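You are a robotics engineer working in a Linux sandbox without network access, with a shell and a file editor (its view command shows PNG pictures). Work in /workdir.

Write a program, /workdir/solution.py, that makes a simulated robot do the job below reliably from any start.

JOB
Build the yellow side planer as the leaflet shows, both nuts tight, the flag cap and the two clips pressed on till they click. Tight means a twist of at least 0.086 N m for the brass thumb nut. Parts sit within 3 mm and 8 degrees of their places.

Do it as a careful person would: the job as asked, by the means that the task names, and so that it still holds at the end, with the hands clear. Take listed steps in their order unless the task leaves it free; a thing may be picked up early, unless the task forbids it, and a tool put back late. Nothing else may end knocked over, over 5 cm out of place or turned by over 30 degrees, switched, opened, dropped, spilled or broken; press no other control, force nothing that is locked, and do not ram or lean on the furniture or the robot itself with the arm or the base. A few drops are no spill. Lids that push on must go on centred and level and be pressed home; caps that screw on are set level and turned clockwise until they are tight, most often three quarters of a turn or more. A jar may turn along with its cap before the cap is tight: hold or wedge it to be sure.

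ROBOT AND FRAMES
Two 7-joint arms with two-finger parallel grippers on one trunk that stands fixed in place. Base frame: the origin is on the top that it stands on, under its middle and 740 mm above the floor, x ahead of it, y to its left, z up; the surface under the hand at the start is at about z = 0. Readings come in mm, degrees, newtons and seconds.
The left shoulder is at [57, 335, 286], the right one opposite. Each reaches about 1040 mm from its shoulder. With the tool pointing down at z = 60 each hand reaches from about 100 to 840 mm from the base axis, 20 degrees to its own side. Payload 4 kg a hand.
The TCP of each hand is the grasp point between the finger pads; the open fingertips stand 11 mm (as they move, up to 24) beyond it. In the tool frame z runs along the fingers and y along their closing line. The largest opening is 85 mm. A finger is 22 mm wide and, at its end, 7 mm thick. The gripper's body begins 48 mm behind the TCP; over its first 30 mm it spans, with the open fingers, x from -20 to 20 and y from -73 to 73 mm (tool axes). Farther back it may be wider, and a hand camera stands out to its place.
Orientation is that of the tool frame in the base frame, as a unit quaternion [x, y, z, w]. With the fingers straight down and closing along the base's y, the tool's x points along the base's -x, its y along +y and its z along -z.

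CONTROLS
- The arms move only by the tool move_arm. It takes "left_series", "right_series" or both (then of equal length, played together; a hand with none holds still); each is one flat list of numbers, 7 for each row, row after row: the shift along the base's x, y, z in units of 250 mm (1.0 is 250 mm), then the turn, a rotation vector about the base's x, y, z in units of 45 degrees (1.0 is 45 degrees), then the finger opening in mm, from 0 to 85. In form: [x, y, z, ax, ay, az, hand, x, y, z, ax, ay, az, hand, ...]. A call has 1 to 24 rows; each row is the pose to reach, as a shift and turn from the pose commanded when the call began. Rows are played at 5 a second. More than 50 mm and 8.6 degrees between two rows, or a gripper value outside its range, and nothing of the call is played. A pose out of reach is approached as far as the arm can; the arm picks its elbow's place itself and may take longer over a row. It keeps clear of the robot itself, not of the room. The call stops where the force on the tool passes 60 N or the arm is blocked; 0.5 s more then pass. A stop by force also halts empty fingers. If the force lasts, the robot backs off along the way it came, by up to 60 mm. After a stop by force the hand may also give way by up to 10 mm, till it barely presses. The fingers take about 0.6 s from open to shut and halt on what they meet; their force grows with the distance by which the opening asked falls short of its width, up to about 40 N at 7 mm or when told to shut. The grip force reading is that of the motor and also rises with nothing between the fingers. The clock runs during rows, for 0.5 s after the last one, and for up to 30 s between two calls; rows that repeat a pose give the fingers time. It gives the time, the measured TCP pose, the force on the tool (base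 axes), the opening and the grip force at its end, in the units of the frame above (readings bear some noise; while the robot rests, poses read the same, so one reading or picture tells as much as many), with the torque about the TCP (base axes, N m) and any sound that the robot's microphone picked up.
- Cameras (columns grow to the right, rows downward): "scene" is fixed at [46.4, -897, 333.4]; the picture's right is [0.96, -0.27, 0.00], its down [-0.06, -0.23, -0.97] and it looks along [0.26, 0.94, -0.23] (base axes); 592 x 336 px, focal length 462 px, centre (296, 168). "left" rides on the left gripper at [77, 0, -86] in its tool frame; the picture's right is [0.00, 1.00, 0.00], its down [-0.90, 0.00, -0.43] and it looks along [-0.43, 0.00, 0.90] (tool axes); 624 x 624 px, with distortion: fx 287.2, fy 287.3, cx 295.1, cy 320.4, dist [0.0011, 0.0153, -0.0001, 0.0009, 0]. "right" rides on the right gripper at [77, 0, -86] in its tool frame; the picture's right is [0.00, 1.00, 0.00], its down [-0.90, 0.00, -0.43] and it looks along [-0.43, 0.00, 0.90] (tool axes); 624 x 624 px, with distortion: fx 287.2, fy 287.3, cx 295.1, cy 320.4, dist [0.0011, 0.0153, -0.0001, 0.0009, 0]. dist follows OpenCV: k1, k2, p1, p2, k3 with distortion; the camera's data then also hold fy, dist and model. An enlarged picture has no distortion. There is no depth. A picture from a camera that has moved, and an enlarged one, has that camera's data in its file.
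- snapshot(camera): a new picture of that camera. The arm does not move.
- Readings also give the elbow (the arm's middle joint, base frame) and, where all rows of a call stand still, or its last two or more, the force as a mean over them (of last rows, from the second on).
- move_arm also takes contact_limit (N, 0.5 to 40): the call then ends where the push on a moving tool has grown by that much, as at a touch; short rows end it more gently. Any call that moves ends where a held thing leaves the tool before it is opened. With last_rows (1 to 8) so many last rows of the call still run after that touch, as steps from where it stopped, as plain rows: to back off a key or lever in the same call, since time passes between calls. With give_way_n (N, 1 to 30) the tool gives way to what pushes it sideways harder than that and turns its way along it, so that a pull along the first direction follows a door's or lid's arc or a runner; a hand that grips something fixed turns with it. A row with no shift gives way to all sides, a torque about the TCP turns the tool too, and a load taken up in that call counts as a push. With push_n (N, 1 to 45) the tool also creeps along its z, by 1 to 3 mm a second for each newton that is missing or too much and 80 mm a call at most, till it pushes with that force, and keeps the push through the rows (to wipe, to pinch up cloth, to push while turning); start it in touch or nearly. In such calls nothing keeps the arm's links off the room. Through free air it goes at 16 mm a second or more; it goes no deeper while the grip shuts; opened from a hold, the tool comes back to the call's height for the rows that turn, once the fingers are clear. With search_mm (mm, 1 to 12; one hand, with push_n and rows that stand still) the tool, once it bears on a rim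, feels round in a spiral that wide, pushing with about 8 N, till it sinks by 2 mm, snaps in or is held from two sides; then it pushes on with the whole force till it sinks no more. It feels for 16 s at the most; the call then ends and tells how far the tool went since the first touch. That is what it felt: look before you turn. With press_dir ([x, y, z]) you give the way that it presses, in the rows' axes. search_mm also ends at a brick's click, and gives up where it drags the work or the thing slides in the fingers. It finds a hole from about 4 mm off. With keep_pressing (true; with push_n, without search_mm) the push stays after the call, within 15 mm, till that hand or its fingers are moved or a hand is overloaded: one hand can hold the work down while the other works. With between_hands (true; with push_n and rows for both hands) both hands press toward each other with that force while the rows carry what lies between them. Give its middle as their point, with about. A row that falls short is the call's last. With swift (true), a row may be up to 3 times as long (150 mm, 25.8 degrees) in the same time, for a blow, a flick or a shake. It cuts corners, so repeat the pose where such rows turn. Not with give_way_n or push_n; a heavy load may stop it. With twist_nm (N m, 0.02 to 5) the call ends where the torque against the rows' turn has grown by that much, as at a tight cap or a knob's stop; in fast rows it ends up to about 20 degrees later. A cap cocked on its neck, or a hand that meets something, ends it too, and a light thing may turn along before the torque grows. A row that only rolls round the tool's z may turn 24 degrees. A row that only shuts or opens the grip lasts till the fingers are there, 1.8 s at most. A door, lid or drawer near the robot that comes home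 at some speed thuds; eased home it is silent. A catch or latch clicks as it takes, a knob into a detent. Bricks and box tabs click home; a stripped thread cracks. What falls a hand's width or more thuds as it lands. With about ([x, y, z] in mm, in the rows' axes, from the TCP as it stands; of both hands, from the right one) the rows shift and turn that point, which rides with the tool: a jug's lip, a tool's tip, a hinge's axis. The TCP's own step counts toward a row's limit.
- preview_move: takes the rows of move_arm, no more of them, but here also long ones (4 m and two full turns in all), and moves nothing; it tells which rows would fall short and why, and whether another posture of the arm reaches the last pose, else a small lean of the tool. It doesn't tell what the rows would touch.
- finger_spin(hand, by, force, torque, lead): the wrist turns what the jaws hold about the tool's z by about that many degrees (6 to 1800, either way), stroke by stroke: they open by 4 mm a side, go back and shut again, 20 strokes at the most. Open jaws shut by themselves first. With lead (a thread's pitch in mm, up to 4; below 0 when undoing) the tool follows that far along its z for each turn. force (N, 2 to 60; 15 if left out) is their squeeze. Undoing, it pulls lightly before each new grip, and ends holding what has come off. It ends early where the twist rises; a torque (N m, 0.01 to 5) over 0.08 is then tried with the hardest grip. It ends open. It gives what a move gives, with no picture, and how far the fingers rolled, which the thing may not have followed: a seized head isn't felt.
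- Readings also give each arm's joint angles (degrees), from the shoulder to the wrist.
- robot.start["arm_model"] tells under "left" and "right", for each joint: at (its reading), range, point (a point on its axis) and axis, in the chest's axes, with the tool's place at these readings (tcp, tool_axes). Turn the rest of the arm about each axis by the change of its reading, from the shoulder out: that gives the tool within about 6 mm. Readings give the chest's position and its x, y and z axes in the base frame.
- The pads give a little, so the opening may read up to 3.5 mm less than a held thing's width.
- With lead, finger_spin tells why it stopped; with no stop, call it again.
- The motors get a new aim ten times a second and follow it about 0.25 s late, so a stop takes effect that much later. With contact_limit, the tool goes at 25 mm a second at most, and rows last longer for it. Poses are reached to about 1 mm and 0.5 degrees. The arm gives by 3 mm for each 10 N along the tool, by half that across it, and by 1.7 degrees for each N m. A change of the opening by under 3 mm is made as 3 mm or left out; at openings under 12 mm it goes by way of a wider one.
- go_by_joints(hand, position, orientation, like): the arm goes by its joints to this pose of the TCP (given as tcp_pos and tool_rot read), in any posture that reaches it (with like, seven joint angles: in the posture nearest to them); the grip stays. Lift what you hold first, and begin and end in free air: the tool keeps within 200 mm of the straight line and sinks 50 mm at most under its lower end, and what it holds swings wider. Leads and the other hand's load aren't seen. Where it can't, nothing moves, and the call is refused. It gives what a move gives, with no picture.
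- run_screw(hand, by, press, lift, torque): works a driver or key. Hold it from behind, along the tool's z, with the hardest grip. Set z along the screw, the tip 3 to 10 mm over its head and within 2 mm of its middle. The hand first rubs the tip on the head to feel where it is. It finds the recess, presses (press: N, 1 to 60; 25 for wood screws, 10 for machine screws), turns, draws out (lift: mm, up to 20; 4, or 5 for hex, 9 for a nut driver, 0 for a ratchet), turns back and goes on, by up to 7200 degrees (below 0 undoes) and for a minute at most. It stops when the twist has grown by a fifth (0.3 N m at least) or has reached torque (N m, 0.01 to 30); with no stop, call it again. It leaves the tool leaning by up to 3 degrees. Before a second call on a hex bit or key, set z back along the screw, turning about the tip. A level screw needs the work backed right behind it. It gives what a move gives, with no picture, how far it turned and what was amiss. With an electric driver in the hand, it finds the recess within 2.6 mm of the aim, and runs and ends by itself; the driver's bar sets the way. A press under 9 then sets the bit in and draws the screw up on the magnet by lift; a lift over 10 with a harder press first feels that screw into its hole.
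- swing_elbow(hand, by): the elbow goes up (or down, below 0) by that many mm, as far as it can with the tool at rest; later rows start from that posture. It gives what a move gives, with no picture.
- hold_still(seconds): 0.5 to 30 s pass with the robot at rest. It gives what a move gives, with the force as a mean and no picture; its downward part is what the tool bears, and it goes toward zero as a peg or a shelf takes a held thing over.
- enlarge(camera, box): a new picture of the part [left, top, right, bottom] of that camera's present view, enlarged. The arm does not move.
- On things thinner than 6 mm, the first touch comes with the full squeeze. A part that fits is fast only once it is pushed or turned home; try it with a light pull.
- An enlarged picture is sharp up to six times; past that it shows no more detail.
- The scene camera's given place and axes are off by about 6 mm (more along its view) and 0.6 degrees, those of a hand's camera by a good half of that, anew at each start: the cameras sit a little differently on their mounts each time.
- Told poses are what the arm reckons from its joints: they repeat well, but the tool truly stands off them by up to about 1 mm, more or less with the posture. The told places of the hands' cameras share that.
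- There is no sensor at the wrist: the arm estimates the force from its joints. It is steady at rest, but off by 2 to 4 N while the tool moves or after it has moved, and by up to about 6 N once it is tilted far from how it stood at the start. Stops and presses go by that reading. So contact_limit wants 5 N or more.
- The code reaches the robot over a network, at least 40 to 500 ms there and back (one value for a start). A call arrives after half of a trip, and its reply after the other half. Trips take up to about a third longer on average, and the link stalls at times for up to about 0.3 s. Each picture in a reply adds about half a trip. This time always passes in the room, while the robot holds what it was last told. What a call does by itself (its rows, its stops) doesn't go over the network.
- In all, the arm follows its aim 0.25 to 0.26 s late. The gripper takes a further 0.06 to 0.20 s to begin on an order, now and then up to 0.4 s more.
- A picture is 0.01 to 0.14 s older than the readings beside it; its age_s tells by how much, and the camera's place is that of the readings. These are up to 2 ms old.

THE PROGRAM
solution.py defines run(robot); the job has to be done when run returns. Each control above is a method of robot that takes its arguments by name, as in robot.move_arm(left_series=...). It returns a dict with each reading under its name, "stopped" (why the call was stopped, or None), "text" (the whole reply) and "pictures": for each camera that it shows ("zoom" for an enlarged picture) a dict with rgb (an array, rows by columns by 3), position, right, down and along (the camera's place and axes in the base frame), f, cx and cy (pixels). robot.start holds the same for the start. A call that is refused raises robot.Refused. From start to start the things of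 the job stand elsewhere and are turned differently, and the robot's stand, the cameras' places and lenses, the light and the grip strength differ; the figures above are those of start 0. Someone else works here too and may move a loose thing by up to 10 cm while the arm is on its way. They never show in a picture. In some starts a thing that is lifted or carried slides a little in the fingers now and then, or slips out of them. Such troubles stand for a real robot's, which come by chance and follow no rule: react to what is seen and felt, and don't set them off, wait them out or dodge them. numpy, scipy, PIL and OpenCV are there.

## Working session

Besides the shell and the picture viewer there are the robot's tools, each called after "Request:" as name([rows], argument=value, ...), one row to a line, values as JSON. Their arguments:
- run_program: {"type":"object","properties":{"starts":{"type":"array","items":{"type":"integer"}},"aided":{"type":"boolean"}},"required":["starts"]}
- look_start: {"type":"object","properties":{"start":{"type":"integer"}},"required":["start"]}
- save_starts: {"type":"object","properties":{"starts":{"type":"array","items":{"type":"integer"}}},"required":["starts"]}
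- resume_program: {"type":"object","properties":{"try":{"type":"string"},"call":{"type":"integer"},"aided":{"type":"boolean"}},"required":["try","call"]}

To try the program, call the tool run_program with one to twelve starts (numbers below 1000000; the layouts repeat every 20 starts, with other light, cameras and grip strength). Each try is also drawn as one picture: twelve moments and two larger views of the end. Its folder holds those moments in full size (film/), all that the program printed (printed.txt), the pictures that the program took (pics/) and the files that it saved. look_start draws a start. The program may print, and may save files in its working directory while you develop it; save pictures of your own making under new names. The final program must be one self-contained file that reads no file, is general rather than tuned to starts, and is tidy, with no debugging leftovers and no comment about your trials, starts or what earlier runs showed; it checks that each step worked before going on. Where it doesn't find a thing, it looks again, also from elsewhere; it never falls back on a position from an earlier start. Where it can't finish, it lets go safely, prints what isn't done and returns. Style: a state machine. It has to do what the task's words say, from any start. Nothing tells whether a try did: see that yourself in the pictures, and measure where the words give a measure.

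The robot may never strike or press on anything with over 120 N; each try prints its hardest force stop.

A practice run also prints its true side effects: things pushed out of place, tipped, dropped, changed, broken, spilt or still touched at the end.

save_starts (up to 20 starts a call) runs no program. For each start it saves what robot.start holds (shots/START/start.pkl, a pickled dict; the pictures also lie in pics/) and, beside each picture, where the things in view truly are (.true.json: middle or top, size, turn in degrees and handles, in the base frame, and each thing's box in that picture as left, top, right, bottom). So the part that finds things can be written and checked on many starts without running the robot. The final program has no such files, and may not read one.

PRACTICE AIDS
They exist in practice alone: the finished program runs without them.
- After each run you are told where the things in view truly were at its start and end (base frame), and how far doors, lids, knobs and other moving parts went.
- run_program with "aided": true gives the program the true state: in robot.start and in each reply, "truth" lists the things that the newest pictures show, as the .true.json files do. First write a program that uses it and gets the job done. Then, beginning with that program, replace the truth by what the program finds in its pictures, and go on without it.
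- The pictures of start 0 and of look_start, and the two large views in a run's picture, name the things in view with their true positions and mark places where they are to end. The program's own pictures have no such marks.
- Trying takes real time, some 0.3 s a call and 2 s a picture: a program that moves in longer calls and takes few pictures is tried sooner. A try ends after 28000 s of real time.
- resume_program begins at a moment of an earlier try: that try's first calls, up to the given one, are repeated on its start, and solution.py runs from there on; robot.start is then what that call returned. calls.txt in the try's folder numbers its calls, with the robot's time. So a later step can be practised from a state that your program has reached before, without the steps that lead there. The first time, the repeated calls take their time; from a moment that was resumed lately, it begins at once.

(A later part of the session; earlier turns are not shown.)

```bash
cd /workdir; cat src/a_geom.py src/c_fit.py
```

```text
import collections
import contextlib
import enum
import functools
import heapq
import itertools
from dataclasses import dataclass

import cv2
import numpy as np
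from scipy.spatial import ConvexHull, QhullError
from scipy.spatial.distance import cdist
from scipy.spatial.transform import Rotation

EX, EY, EZ = np.eye(3)


# ---------------------------------------------------------------- poses (4 x 4, mm and degrees)

def unit(v):
    v = np.asarray(v, float)
    return v / np.maximum(np.linalg.norm(v, axis=-1, keepdims=True), 1e-12)


def pose(rot=None, at=(0, 0, 0)):
    T = np.eye(4)
    if rot is not None:
        T[:3, :3] = rot
    T[:3, 3] = at
    return T


def shift(x=0.0, y=0.0, z=0.0):
    return pose(at=(x, y, z))


def raised(T, by):
    return shift(z=by) @ T


def rotation(vector):
    return cv2.Rodrigues(np.radians(np.asarray(vector, float)))[0]


def rotation_vector(rot):
    skew = np.array([rot[2, 1] - rot[1, 2], rot[0, 2] - rot[2, 0], rot[1, 0] - rot[0, 1]]) / 2
    cosine = (rot[0, 0] + rot[1, 1] + rot[2, 2] - 1) / 2
    if cosine < -0.9:
        return np.degrees(Rotation.from_matrix(rot[:3, :3]).as_rotvec())
    return np.degrees(skew / np.sinc(np.arctan2(np.sqrt(skew @ skew), cosine) / np.pi))


def turn(axis, degrees):
    return pose(rotation(unit(axis) * degrees))


def inv(T):
    return pose(T[:3, :3].T, -T[:3, :3].T @ T[:3, 3])


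def apply(T, points):
    return np.asarray(points, float) @ T[:3, :3].T + T[:3, 3]


def nudged(T, step):
    """T shifted by step[:3] and turned about its own origin by step[3:], in the parent's axes."""
    return pose(rotation(step[3:]) @ T[:3, :3], T[:3, 3] + step[:3])


def step_between(A, B):
    """The step for which nudged(A, step) is B."""
    return np.r_[B[:3, 3] - A[:3, 3], rotation_vector(B[:3, :3] @ A[:3, :3].T)]


def angle_between(a, b):
    return float(np.degrees(np.arccos(np.clip(unit(a) @ unit(b), -1, 1))))


def swing(a, b):
    """The smallest rotation that takes direction a to direction b."""
    axis = np.cross(unit(a), unit(b))
    if np.linalg.norm(axis) < 1e-8:
        axis = np.cross(a, EX if abs(unit(a)[0]) < 0.9 else EY)
    return rotation(unit(axis) * angle_between(a, b))


def yaw_of(T):
    return float(np.degrees(np.arctan2(T[1, 0] - T[0, 1], T[0, 0] + T[1, 1])))


def levelled(T):
    return pose(rotation(EZ * yaw_of(T)), T[:3, 3])


# ---------------------------------------------------------------- shapes

class Solid:
    """The convex hull of some corners, grown by a rounding radius."""

    def __init__(self, corners, rounding=0.0, outlined=True):
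        self.corners = np.asarray(corners, float)
        self.rounding = rounding
        self.outlined = outlined
        self.planes = np.unique(np.round(ConvexHull(self.corners).equations, 4), axis=0)
        self.planes[:, 3] -= rounding

    def gap(self, points):
        return (points @ self.planes[:, :3].T + self.planes[:, 3]).max(axis=1)

    def hides(self, eye, points, grown=0.0):
        """Which points lie behind or inside the solid, seen from the eye."""
        start = self.planes[:, :3] @ eye + self.planes[:, 3] - grown
        slope = (points - eye) @ self.planes[:, :3].T
        slope = np.where(np.abs(slope) < 1e-9, 1e-9, slope)
        cut = -start / slope
        enter = np.where(slope < 0, cut, 0.0).max(axis=1)
        leave = np.where(slope > 0, cut, 1.0).min(axis=1)
        return enter < np.minimum(leave, 1.0)

    def skin(self, spacing):
        """Points spread over the surface."""
        hull = ConvexHull(self.corners)
        points = []
        for (a, b, c), plane in zip(self.corners[hull.simplices], hull.equations):
            n = int(max(np.linalg.norm(b - a), np.linalg.norm(c - a), np.linalg.norm(c - b)) / spacing * 1.5) + 1
            i, j = np.triu_indices(n + 1)
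            points.append(a + np.outer(i / n, b - a) + np.outer(1 - j / n, c - a) + plane[:3] * self.rounding)
        points = np.vstack(points)
        return points[np.unique(np.round(points / spacing), axis=0, return_index=True)[1]]


def box(xs, ys, zs, rounding=0.0, outlined=True):
    spans = [(min(s) + rounding, max(s) - rounding) for s in (xs, ys, zs)]
    return Solid(list(itertools.product(*spans)), rounding, outlined)


def ring(x, y, z, radius, count=36):
    a = np.arange(count) * 2 * np.pi / count
    return np.c_[x + radius * np.cos(a), y + radius * np.sin(a), np.full(count, float(z))]


def lathe(profile, x=0.0, y=0.0, count=36, outlined=True):
    """A turned solid from (radius, z) pairs."""
    return Solid(np.vstack([ring(x, y, z, r, count) for r, z in profile]), outlined=outlined)


def mark(corners, facing=EZ, spacing=2.0, closed=True, trim=0.0):
    """A line on a face: rows of point, direction and the face's normal."""
    corners = np.asarray(corners, float)
    rows = []
    for a, b in zip(corners, np.roll(corners, -1, axis=0) if closed else corners[1:]):
        length = np.linalg.norm(b - a) - 2 * trim
        n = max(1, round(length / spacing))
        for s in trim + (np.arange(n) + 0.5) * length / n:
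            rows.append(np.r_[a + unit(b - a) * s, unit(b - a), facing])
    return np.array(rows)


def round_mark(x, y, z, radius, facing=EZ, count=24):
    points = ring(x, y, z, radius, count)
    return np.c_[points, np.cross(EZ, unit(points - (x, y, z))), np.tile(facing, (count, 1))]


class Shape:
    """A rigid thing: convex solids, and lines on them that show in a picture."""

    def __init__(self, solids, marks=()):
        self.solids = list(solids)
        self.marks = np.vstack(marks) if len(marks) else np.zeros((0, 9))
        self._skins = {}

    def skin(self, spacing=2.5):
        if spacing not in self._skins:
            self._skins[spacing] = np.vstack([s.skin(spacing) for s in self.solids])
        return self._skins[spacing]

    def middle(self):
        return (self.skin().min(axis=0) + self.skin().max(axis=0)) / 2

    def top(self):
        return float(self.skin()[:, 2].max())

    def size(self):
        return float(np.ptp(self.skin(), axis=0).max())

    def gap(self, points):
        return np.min([s.gap(points) for s in self.solids], axis=0)

    def hides(self, T, eye, points, grown=0.0):
        back = inv(T)
        eye, points = apply(back, eye), apply(back, points)
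        hidden = np.zeros(len(points), bool)
        for solid in self.solids:
            hidden |= solid.hides(eye, points, grown)
        return hidden

    def squashed(self, across, width):
        """The shape as it looks when it is pinched to that width along a direction."""
        scale = np.eye(3) - np.outer(across, across) * (1 - width / np.ptp(self.skin() @ across))
        return Shape([Solid(s.corners @ scale, s.rounding, s.outlined) for s in self.solids],
                     [np.c_[self.marks[:, :3] @ scale, self.marks[:, 3:]]])

    def lowest(self, T):
        return min(apply(T, s.corners)[:, 2].min() - s.rounding for s in self.solids)


# ---------------------------------------------------------------- pictures, and fitting shapes to them

TONES = {       # logarithms of brightness, red over green and blue over green, against the board's wood; and their spreads
    "wood": ((-0.1, 0.01, 0.0), (0.25, 0.04, 0.05)),
    "rim": ((-0.3, -0.15, 0.1), (0.3, 0.09, 0.05)),
    "mat": ((-0.45, -0.32, 0.2), (0.3, 0.04, 0.04)),
    "teal": ((-0.7, -0.62, 0.47), (0.4, 0.1, 0.09)),
    "white": ((0.35, -0.15, 0.27), (0.2, 0.04, 0.04)),
    "grey": ((-0.35, -0.17, 0.3), (0.22, 0.05, 0.05)),
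    "black": ((-1.05, -0.13, 0.27), (0.3, 0.06, 0.07)),
    "yellow": ((-0.3, 0.01, -1.18), (0.25, 0.05, 0.18)),
    "glossy yellow": ((-0.1, 0.0, -0.83), (0.18, 0.035, 0.14)),
    "brass": ((-0.3, 0.08, -0.58), (0.45, 0.12, 0.17)),
    "orange": ((-0.42, 0.63, -0.5), (0.25, 0.08, 0.1)),
    "red": ((-0.65, 0.82, 0.2), (0.45, 0.28, 0.1)),
    "blue": ((-0.45, -0.46, 0.72), (0.45, 0.16, 0.15))}
HUES = {colour: (colour,) for colour in TONES} | {      # the tones that count for a colour
    "grey": ("grey", "black"), "black": ("grey", "black"), "yellow": ("yellow", "glossy yellow", "brass")}
USUAL_WOOD = np.array([4.9, 0.24, -0.38])
EDGE_FLOOR = 0.012      # the contrast from which a step in a picture counts as an edge
EDGE_DOUBT = 4.0        # neighbouring edge points err together, so each counts for less


class View:
    """A picture without distortion, its camera's pose, and the (shape, pose) pairs that may hide things in it."""

    def __init__(self, picture, camera, screens=(), tool=None, wood=USUAL_WOOD):
        self.picture = picture
        self.f = picture["f"]
        self.centre = np.array([picture["cx"], picture["cy"]])
        self.size = np.array(picture["rgb"].shape[1::-1])
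        self.camera = camera
        self.screens = list(screens)
        self.tool = tool
        self.wood = wood

    def shrunk(self, scale):
        size = np.round(self.size * min(scale, 1.0)).astype(int)
        cx, cy = (self.centre + 0.5) * size / self.size - 0.5
        rgb = cv2.resize(self.picture["rgb"], size, interpolation=cv2.INTER_AREA)
        return View(dict(rgb=rgb, f=self.f * size[0] / self.size[0], cx=cx, cy=cy), self.camera, self.screens, self.tool, self.wood)

    def within(self, frame):
        """The same view in another frame."""
        back = inv(frame)
        return View(self.picture, back @ self.camera, [(shape, back @ T) for shape, T in self.screens], back @ self.tool, self.wood)

    def smooth(self):
        return cv2.GaussianBlur(self.picture["rgb"].astype(np.float32), (0, 0), 0.9)

    def tones(self):
        logs = np.log(self.smooth + 4)
        return np.dstack([logs.mean(axis=2), logs[..., 0] - logs[..., 1], logs[..., 2] - logs[..., 1]])

    def colours(self):
        """For each colour, how likely each pixel is to be of it."""
        odds = {}
        for colour, (mean, spread) in TONES.items():
            away = np.square((self.tones - np.float32(self.wood + mean)) / np.float32(spread)) @ np.ones(3, np.float32)
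            odds[colour] = (1 + away / 8) ** -5.5 / float(np.prod(spread))
        total = sum(odds.values())
        return {colour: odds[colour] / total for colour in TONES}

    def likeness(self, colour):
        return sum(self.colours[tone] for tone in HUES[colour])

    @property
    def eye(self):
        return self.camera[:3, 3]

    def project(self, points):
        local = (np.asarray(points, float) - self.eye) @ self.camera[:3, :3]
        depth = np.maximum(local[..., 2], 1.0)
        return self.centre + self.f * local[..., :2] / depth[..., None], depth

    def at_height(self, pixels, z):
        flat = (np.asarray(pixels, float) - self.centre) / self.f
        rays = np.concatenate([flat, np.ones_like(flat[..., :1])], axis=-1) @ self.camera[:3, :3].T
        return self.eye + rays * ((z - self.eye[2]) / np.minimum(rays[..., 2], -1e-3))[..., None]

    def pixel_size(self, point):
        return float(self.project(point)[1] / self.f)

    def sees(self, points):
        pixels = self.project(points)[0]
        seen = np.all((pixels >= 2) & (pixels <= self.size - 3), axis=1)
        for shape, T in self.screens:
            seen &= ~shape.hides(T, self.eye, points, 0.5)
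        return seen

    def outlines(self, shape, T):
        """For each solid: its outline's corners in the shape's frame, their pixels, and the rounding in pixels."""
        for solid in shape.solids:
            pixels, depth = self.project(apply(T, solid.corners))
            order = cv2.convexHull(pixels.astype(np.float32), returnPoints=False)[:, 0]
            yield solid, solid.corners[order], pixels[order], solid.rounding * self.f / depth.mean()

    def mask(self, shape, T, grown=0.0):
        image = np.zeros(self.size[::-1], np.uint8)
        for _, corners, pixels, rounding in self.outlines(shape, T):
            polygon = np.round(np.clip(pixels, -2e4, 2e4) * 8).astype(np.int32)
            cv2.fillConvexPoly(image, polygon, 1, shift=3)
            width = int(min(2 * (rounding + grown / self.pixel_size(apply(T, corners.mean(axis=0)))), 200))
            if width > 1:
                cv2.polylines(image, [polygon], True, 1, width, shift=3)
        return image.astype(bool)


def outward(pixels):
    """Outward normals of the sides of a convex polygon, and the sides' lengths."""
    sides = np.roll(pixels, -1, axis=0) - pixels
    normals = unit(sides[:, ::-1] * (1, -1))
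    if np.sum(normals * (pixels - pixels.mean(axis=0))) < 0:
        normals = -normals
    return normals, np.linalg.norm(sides, axis=1)


def edge_points(shape, T, view, spacing=5.0):
    """Where the shape's edges ought to show: points (shape's frame), picture normals, and which are outline."""
    outlines = [(s, c, p, r) + outward(p) for s, c, p, r in view.outlines(shape, T)]
    points, normals = [np.zeros((0, 3))], [np.zeros((0, 2))]
    for solid, corners, pixels, rounding, side_normals, lengths in outlines:
        if not solid.outlined:
            continue
        ends = np.cumsum(lengths)
        along = np.arange(spacing / 2, ends[-1], max(spacing, ends[-1] / 400))
        side = np.searchsorted(ends, along)
        share = (1 - (ends[side] - along) / np.maximum(lengths[side], 1e-9))[:, None]
        local = corners[side] * (1 - share) + corners[(side + 1) % len(corners)] * share
        normal = side_normals[side]
        world = apply(T, local)
        lines = view.project(world)[0] - view.centre
        across = unit(np.c_[normal, -np.sum(normal * lines, axis=1) / view.f]) @ view.camera[:3, :3].T
        local = local + solid.rounding * across @ T[:3, :3]
        at = view.project(apply(T, local))[0]
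        free = np.ones(len(at), bool)
        for other, _, polygon, grown, other_normals, _ in outlines:
            if other is not solid:
                free &= (at @ other_normals.T - np.sum(polygon * other_normals, axis=1)).max(axis=1) > grown + 1.5
        points.append(local[free])
        normals.append(normal[free])
    count = sum(map(len, points))
    if len(shape.marks):
        world = apply(T, shape.marks[:, :3])
        facing = np.sum(unit(view.eye - world) * (shape.marks[:, 6:] @ T[:3, :3].T), axis=1) > 0.2
        facing &= ~shape.hides(T, view.eye, world + shape.marks[:, 6:] @ T[:3, :3].T * 0.3)
        shown = shape.marks[facing]
        direction = view.project(apply(T, shown[:, :3] + 0.1 * shown[:, 3:6]))[0] - view.project(world[facing])[0]
        points.append(shown[:, :3])
        normals.append(unit(direction[:, ::-1] * (1, -1)))
    points, normals = np.vstack(points), np.vstack(normals)
    outline = np.arange(len(points)) < count
    seen = view.sees(apply(T, points)) if len(points) else np.zeros(0, bool)
    return points[seen], normals[seen], outline[seen]


def sample(image, pixels):
    pixels = pixels.astype(np.float32)
    return cv2.remap(image, pixels[..., 0], pixels[..., 1], cv2.INTER_LINEAR, borderMode=cv2.BORDER_REPLICATE)


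class Edges:
    """The strongest steps in a picture across each expected edge point."""

    KEPT = 4

    def __init__(self, shape, T, view, reach, colour=None):
        self.view = view
        self.points, self.normals, self.outline = edge_points(shape, T, view)
        self.found = self.strength = np.zeros((0, self.KEPT))
        if not len(self.points):
            return
        pixels, depth = view.project(apply(T, self.points))
        half = int(np.clip(reach * view.f / np.median(depth), 3, 70)) + 3
        steps = np.arange(-half, half + 1)
        line = pixels[:, None] + self.normals[:, None] * steps[:, None]
        aside = self.normals[:, None, ::-1] * (1.5, -1.5)
        profile = sum(sample(view.smooth, line + k * aside) for k in (-1, 0, 1)) / 3
        change = (profile[:, 2:] - profile[:, :-2]) / 2
        height = np.linalg.norm(change, axis=2)
        contrast = np.linalg.norm(change / (profile[:, 1:-1] + 25), axis=2)
        middle, before, after = height[:, 1:-1], height[:, :-2], height[:, 2:]
        strength = np.where((middle >= before) & (middle > after), contrast[:, 1:-1], 0.0)
        if colour:
            likeness = view.likeness(colour)
            inner = sample(likeness, line[:, 2:-2] - 3 * self.normals[:, None])
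            outer = sample(likeness, line[:, 2:-2] + 3 * self.normals[:, None])
            strength *= np.where(self.outline[:, None], 0.3 + 1.2 * np.clip(inner - outer, -0.15, 1), 1.0)
        fine = 0.5 * (before - after) / np.minimum(before - 2 * middle + after, -1e-6)
        best = np.argsort(-strength, axis=1)[:, :self.KEPT]
        offsets = np.take_along_axis(steps[2:-2] + np.clip(fine, -0.5, 0.5), best, axis=1)
        self.found = np.sum(pixels * self.normals, axis=1)[:, None] + offsets
        self.strength = np.take_along_axis(strength, best, axis=1)

    def misses(self, T):
        """Distance (mm) from each expected point to each step, and its change with a nudge of T."""
        world = apply(T, self.points)
        pixels, depth = self.view.project(world)
        lines = (pixels - self.view.centre) / self.view.f
        across = np.c_[self.normals, -np.sum(self.normals * lines, axis=1)] @ self.view.camera[:3, :3].T
        slope = np.c_[across, np.radians(np.cross(world - T[:3, 3], across))]
        return (self.found - np.sum(pixels * self.normals, axis=1)[:, None]) * (depth / self.view.f)[:, None], slope

    def pulls(self, T, spread):
        """The likeliest step for each point: its miss, its weight and the slope."""
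        miss, slope = self.misses(T)
        strongest = self.strength.max(axis=1, keepdims=True) + 1e-9
        belief = self.strength ** 2 / (self.strength ** 2 + EDGE_FLOOR ** 2) * (0.15 + 0.85 * self.strength / strongest)
        belief = belief * np.exp(-0.5 * (miss / spread) ** 2)
        best = belief.argmax(axis=1)[:, None]
        return np.take_along_axis(miss, best, axis=1)[:, 0], np.take_along_axis(belief, best, axis=1)[:, 0], slope


@dataclass
class Fit:
    pose: np.ndarray
    support: float        # the share of expected edge points that the pictures bear out
    count: int            # how many edge points were in view


def fit_shape(shape, expected, views, sigma, reach=2.0, colour=None):
    """Moves a shape until its edges lie on those of the views, which it looks for within `reach` mm.

    sigma tells how far (mm, degrees; the views' axes) it may be from the expected pose.
    """
    def pulls(spread):
        return [np.concatenate(column) for column in zip(*(found.pulls(T, spread) for found in edges))]

    T, stiffness = expected, np.diag(1 / np.square(np.asarray(sigma, float)))
    finest = max(0.15, 0.7 * views[0].pixel_size(T[:3, 3]))
    for k in range(max(0, int(np.log(reach / finest) / 0.51)) + 3):
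        spread = max(finest, reach * 0.6 ** k)
        edges = [found for found in (Edges(shape, T, view, 2 * spread, colour) for view in views) if len(found.points)]
        if not edges:
            return Fit(T, 0.0, 0)
        for _ in range(4):
            miss, weight, slope = pulls(spread)
            scaled = slope.T * (weight / (EDGE_DOUBT * spread) ** 2)
            T = nudged(T, np.linalg.solve(scaled @ slope + stiffness,
                                          scaled @ miss + stiffness @ step_between(T, expected)))
    weight = pulls(2 * finest)[1]
    return Fit(T, float(weight.mean()), len(weight))
```

```bash
cd /workdir; cat dev/ls.sh dev/lg.sh; cat dev/rp.py; cat dev/m.py; cat dev/exp14.py; cat dev/debug.py dev/dbg2.py
```

```text
#!/bin/bash
# dev/ls.sh run 'from-pattern' lines
sed -n "/$2/,\$p" /workdir/runs/$1/log.txt | sed 's/; the commanded pose.*//; s/: the force on the tool changed.*//; s/ M\[[^]]*\]//; s/move_a/m/; s/{.contact_limit.: \([0-9]*\).0}/c\1/; s/  */ /g' | grep -v "go_by_.*dq\[[^]]*\] *$\| m[0-9]* [lr] p.*g[0-9.]* *$" | cut -c1-${4:-170} | head -${3:-60}
#!/bin/bash
# dev/lg.sh 014_start0 [all]
f=$(ls -d /workdir/runs/$1*)/log.txt
if [ -z "$2" ]; then sed 's/; the commanded pose.*//' $f | grep -v -E '^  #[0-9]+ .* g[0-9.]+ (dq\[.*\])? ?( ?stopped in row [0-9]+ \([a-z]+ hand\): the force on the tool changed by as much as was asked)?$' | cut -c1-260; else sed 's/; the commanded pose.*//' $f | cut -c1-300; fi
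# offline replay of saved states and views
from data import *
import time,types,re
_src=open('/workdir/dev/dbg2.py').read(); _KS=PARTS+[HULL]; DBG={}
exec(_src[_src.index('def _load'):_src.index('def _stated')])
def rundir(r): return glob.glob(f'/workdir/runs/{r}')[0]
def setarm(arm,tool,joints,width):
    R=arm.link.readings; R[arm.name+'_tcp_pos']=tool[:3,3]-arm.offset; R[arm.name+'_tool_rot']=Rotation.from_matrix(tool[:3,:3]).as_quat()
    R[arm.name+'_joint angles']=joints; R[arm.name+'_grip_width']=width
def job_at(r,n,state='*'):
    d=rundir(r); s0=pickle.load(open(d+'/start0.pk','rb'))
    for h in ('left','right'): s0.update({h+'_tcp_pos':[0,0,0],h+'_tool_rot':[0,1,0,0],h+'_grip_width':85,h+'_joint angles':[0]*7,h+'_finger_force':30})
    job=Job(types.SimpleNamespace(start=s0)); f=[f for f in sorted(glob.glob(f'{d}/s[0-9]*_{state}.pk'),key=os.path.getmtime) if int(f.split('/')[-1][1:5])<=n][-1]
    job.state=_load(job,pickle.load(open(f,'rb'))); job.dir=d
    return job
def use_view(job,n):
    v=loadd(job.dir,n); v.wood=v.info['wood']; arm=job.arms[v.info['arm']=='right']; setarm(arm,v.tool,v.info['joints'],v.info['width'])
    base=list(v.screens)
    def look(*a,**k): v.screens=list(base); return v
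    arm.look=look; return arm,v
def loglines(r): return open(rundir(r)+'/log.txt').read().split('\n')
import sys,glob,cv2,numpy as np
# dev/m.py size cols run:n,n,n run:n ...   (overlay if there is one, else the plain view); r suffix = raw
size,cols=int(sys.argv[1]),int(sys.argv[2]);ims=[]
for a in sys.argv[3:]:
    r,ns=a.split(':');d=glob.glob(f'/workdir/runs/{r}')[0]
    for n in ns.split(','):
        raw=n.endswith('r');n=int(n.rstrip('r'));o=[] if raw else sorted(glob.glob(f'{d}/o{n:04d}_*'))
        im=cv2.imread(o[0] if o else f'{d}/v{n:04d}.png')
        if not o: im=(255*(im/255.)**.6).astype('u1')
        im=cv2.resize(im,(size,size),interpolation=cv2.INTER_AREA);cv2.putText(im,f'{d.split("start")[-1]}:{n}',(4,size-6),0,.5,(255,255,255),1);ims.append(im)
while len(ims)%cols: ims.append(ims[0]*0)
cv2.imwrite('/workdir/v/m.jpg',np.vstack([np.hstack(ims[k:k+cols]) for k in range(0,len(ims),cols)]),[1,88])
_run13 = run
RESUMES = {1062: '028_start99/s0371_PRESS', 1206: '028_start83/s0433_PRESS', 1169: '028_start96/s0428_RECOVER'}
def run(robot):
    global RESUME
    t = robot.start['time']
    if t > 1: RESUME = '/workdir/runs/' + RESUMES[min(RESUMES, key=lambda k: abs(k - t))] + '.pk'
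    _run13(robot)


# ======== dev only
import pickle, time, traceback
np.set_printoptions(precision=1, suppress=True, linewidth=200)
DBG = dict(n=0, pic=0, fit=0, on=True)
_call = Link.call
STD = ('left_', 'right_', 'chest', 'time', 'left joints', 'right joints')
def _logged(self, control, **kw):
    DBG['n'] += 1; t0 = time.time()
    r = _call(self, control, **kw)
    h = kw.get('hand') or kw.get('camera') or ('left' if 'left_series' in kw else 'right')
    if control == 'finger_spin' and not DBG.get('k'): DBG['k'] = 1; print('KEYS', [k for k in r if not k.startswith(STD)], repr(r.get('strokes')))
    if 'left_tcp_pos' in r:
        opt = {k: v for k, v in kw.items() if k not in ('left_series', 'right_series', 'hand', 'position', 'orientation', 'like')}
        extra = [l for l in r['text'].split('\n') if l and not l.startswith(STD)]
        rows = len(kw.get(h + '_series', [])) // 7
        print(f"  #{DBG['n']} t{r['time']:.0f} {control[:6]}{rows or ''} {h[0]} {opt or ''} p{np.array(r[h+'_tcp_pos'])} F{np.array(r[h+'_ft_force'])} M{r[h+'_moment']} w{r[h+'_grip_width']} g{r[h+'_finger_force']}",
              (f"dq{np.array(r[h+'_joint angles'])-kw['like']}" if 'like' in kw else ''), ' | '.join(extra))
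    return r
Link.call = _logged
_look = Arm.look
def _look2(self, *a, **k):
    v = _look(self, *a, **k); DBG['pic'] += 1; v.tag = DBG['n']
    cv2.imwrite(f'v{v.tag:04d}.png', v.picture['rgb'][..., ::-1])
    pickle.dump(dict(f=v.f, cx=v.centre[0], cy=v.centre[1], camera=v.camera, tool=v.tool, width=self.width, arm=self.name, joints=self.joints, wood=v.wood), open(f'v{v.tag:04d}.pk', 'wb'))
    return v
Arm.look = _look2
def overlay(view, items, name):
    im = (255 * (view.picture['rgb'][..., ::-1] / 255.) ** .6).astype(np.uint8)
    for sh, T in items:
        P, n, o = edge_points(sh, T, view); u = view.project(apply(T, P))[0]
        for a, oo in zip(u, o): cv2.circle(im, tuple(np.round(a * 8).astype(int)), 8, (0, 0, 255) if oo else (255, 0, 0), -1, cv2.LINE_AA, 3)
    cv2.putText(im, name, (4, 18), 0, .6, (255, 255, 255), 2)
    cv2.imwrite(f'o{view.tag:04d}_{name.split()[0]}.jpg', im)

# ======== dev only: tracing of the job
def _wrap(cls, name, fn):
    orig = getattr(cls, name)
    def w(self, *a, **k):
        t0 = time.process_time(); r = orig(self, *a, **k); fn(self, r, time.process_time() - t0, *a, **k); return r
    setattr(cls, name, w)
_views = []
_look3 = Arm.look
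def _look4(self, *a, **k):
    v = _look3(self, *a, **k); _views[:] = [v]; return v
Arm.look = _look4
def _td(t): return f"{t.kind.name[:10]}{t.middle} up{t.pose[2,:3]}"
def _sd(s): return f"{_td(s.thing)} s{s.support:.2f} f{s.fill:.2f} v{s.seen:.2f} w{s.worth:.2f}{'' if s.sure else ' UNSURE'}"
def _ov(items, name):
    try: overlay(_views[0], items, name)
    except Exception as e: print('overlay', e)
def _identify(self, r, dt, arm, outline, *a, **k):
    print(f"   id#{DBG['n']} {_sd(r)} {dt:.1f}s"); _ov([(r.thing.kind.shape, r.thing.pose)], 'id')
_wrap(Eyes, 'identify', _identify)
_recs = []
_wrap(Patch, 'recognise', lambda self, r, *a, **k: _recs.append(r))
def _pair(self, r, dt, guesses): print(f"   single {_sd(_recs[-1])} -> pair {dt:.1f}s"); _recs.append(r)
_wrap(Pair, 'recognise', _pair)
def _confirm(self, r, dt, arm, thing):
    r = _recs[-1]
    print(f"   confirm#{DBG['n']} {_sd(r)} d{step_between(thing.pose, r.thing.pose)}"); _ov([(r.thing.kind.shape, r.thing.pose)], 'pre')
_wrap(Eyes, 'confirm', _confirm)
def _inhand(self, r, dt, arm, kind, held):
    print(f"   inhand#{DBG['n']} d{step_between(held, r.pose)} s{r.support:.2f} n{r.count} w{arm.width} {dt:.1f}s"); _ov([(_fits[-1][0], _views[0].tool @ r.pose)], 'hand')
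_wrap(Eyes, 'in_hand', _inhand)
_fit = fit_shape; _fits = []
def fit_shape(shape, expected, view, *a, **k):
    r = _fit(shape, expected, view, *a, **k); _fits.append((shape, expected, r)); del _fits[:-40]; return r
def _base(self, r, dt, *a, **k):
    L = [x for x in _fits if x[0] in IN_JIG.values()]; sh, e, f0 = L[0]; f = max((x[2] for x in L), key=lambda f: f.support + .02 * (f is f0)); _fits.clear()
    print(f"   base#{DBG['n']} d{step_between(e, f.pose)} s{f.support:.2f}/{f0.support:.2f} n{f.count}"); _ov([(sh, f.pose)], 'base')
_wrap(Eyes, 'locate', _base)
def _atseat(self, r, dt, arm, kind, seat, *a, **k):
    ok = is_home(r, seat); f0 = next(x[2] for x in _fits[::-1] if x[1] is seat); r = next((x[2] for x in _fits if r and x[2].pose is r.pose), f0)
    print(f"   seat#{DBG['n']} {'' if ok else 'BAD '}{kind.name[:10]} d{step_between(seat, r.pose)} s{r.support:.2f}/{f0.support:.2f} n{r.count}"); _ov([(kind.shape, r.pose)], 'seat')
_wrap(Eyes, 'near_seat', _atseat)
_wrap(Eyes, 'calibrate', lambda self, r, dt, arm: print('   cal', arm.name, step_between(arm.NOMINAL_MOUNT, arm.mount), r[:3, 3], f'yaw {yaw_of(r):.2f} s{_fits[-2][2].support:.2f} {_fits[-1][2].support:.2f}'))
_wrap(Eyes, 'survey', lambda self, r, dt: print('   surveyed; missing', {k.name: n for k, n in self.unfound().items()}, 'clutter', len(self.world.clutter)))
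def _chosen(self, p, dt, things, step, barred):
    if not p: print('== NO PLAN', step.kind.name, f'{dt:.0f}s'); return
    print(f"== {_td(p.thing)} {p.arm.name[0]} c{p.cost:.1f} lean {lean(p.thing.pose @ p.grip.taking):.0f}/{lean(p.goal.pose @ p.grip.tool):.0f} w{p.grip.width:.0f}/{p.opening:.0f} g{p.grip.cost:.1f}",
          '' if p.goal.step else f'VIA {p.goal.pose[:3,3]} up{p.goal.pose[2,:3]}', 'skew' if np.abs(p.grip.tool - p.grip.taking).max() > .01 else '', f'{dt:.0f}s')
_wrap(Planner, 'choose', _chosen)
_wrap(Job, 'lower', lambda self, r, dt, goal, early: print(f"   lower#{DBG['n']} {'ok' if r else 'MISS'} h{self.plan.thing.kind.height(self.plan.arm.tool @ self.held, self.seat):.1f} e{early:.0f}"))
_wrap(Arm, 'feel', lambda self, r, dt, goal, *a, **k: print(f"   feel#{DBG['n']} {'hit' if r else 'free'} d{step_between(goal, self.tool)} F{self.reading('ft_force')}"))
_KS = PARTS + [HULL]
def _save(job, state):
    w, p = job.world, job.plan
    th = lambda t: (_KS.index(t.kind), t.pose)
    d = dict(state=state, arms=[(a.mount, a.wood, a.offset, a.aim, a.opening) for a in job.arms], board=w.board, hull=w.hull and w.hull.pose,
             seats={STEPS.index(s): T for s, T in w.seats.items()}, loose=[th(t) for t in w.loose], clutter=[p_.corners for p_ in w.clutter],
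             held=job.held, seat=job.seat, calibrated=job.calibrated, n=DBG['n'], inspected=[(s and STEPS.index(s), n) for s, n in job.inspections.items()],
             plan=p and (job.arms.index(p.arm), th(p.thing), w.loose.index(p.thing) if p.thing in w.loose else None, (p.grip.tool, p.grip.taking, p.grip.width), (p.goal.pose, p.goal.step and STEPS.index(p.goal.step)), p.opening, p.joints))
    pickle.dump(d, open(f"s{DBG['n']:04d}_{state}.pk", 'wb'))
def _load(job, d):
    w = job.world; th = lambda e: Thing(_KS[e[0]], e[1])
    for a, e in zip(job.arms, d['arms']): a.mount, a.wood, a.offset, a.aim, a.opening = e
    w.seats = {STEPS[k]: T for k, T in d['seats'].items()}; w.set_board(d['board']); w.set_hull(d['hull'])
    w.loose = [th(e) for e in d['loose']]; w.clutter = [Pillar(c) for c in d['clutter']]
    job.held, job.seat, job.calibrated = d['held'], d['seat'], d['calibrated']; DBG['n'] = d['n']; job.inspections.update({s if s is None else STEPS[s]: n for s, n in d['inspected']})
    if d['plan']:
        a, t, k, g, go, o, j = d['plan']
        job.plan = Plan(job.arms[a], th(t) if k is None else w.loose[k], Grip(*g), Goal(go[0], None if go[1] is None else STEPS[go[1]]), o, j, 0)
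    return State[d['state']]
def _stated(name):
    orig = getattr(Job, name.lower())
    def w(self):
        _save(self, name); print(f"[{name} #{DBG['n']} t{self.link.readings['time']:.0f}]")
        try: return orig(self)
        except MISREADINGS: print(traceback.format_exc()); raise
    setattr(Job, name.lower(), w)
for _s in State:
    if _s is not State.END: _stated(_s.name)
RESUME = None; PATIENCE = 10
def run(robot):
    import builtins, sys, io
    log = open('log.txt', 'w'); real = sys.stdout; sys.stdout = log
    t0 = time.time()
    try:
        if RESUME:
            s0 = pickle.load(open(RESUME.rsplit('/', 1)[0] + '/start0.pk', 'rb'))
            robot.start.update(s0)
            job = Job(robot); job.run(_load(job, pickle.load(open(RESUME, 'rb'))))
        else:
            pickle.dump({k: robot.start[k] for k in ('arm_model', 'pictures', 'chest position')}, open('start0.pk', 'wb'))
            Job(robot).run()
    except Exception:
        traceback.print_exc(file=log)
    finally:
        sys.stdout = real; log.close()
    import re
    L = open('log.txt').read().split('\n')
    for l in L:
        if re.match(r'[A-Z_]+: |Not done|The planer|\w*Error|== NO', l): print(l[:160])
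    print(f"calls {DBG['n']} pics {DBG['pic']} real {time.time() - t0:.0f}s cpu {time.process_time():.0f}s")
```

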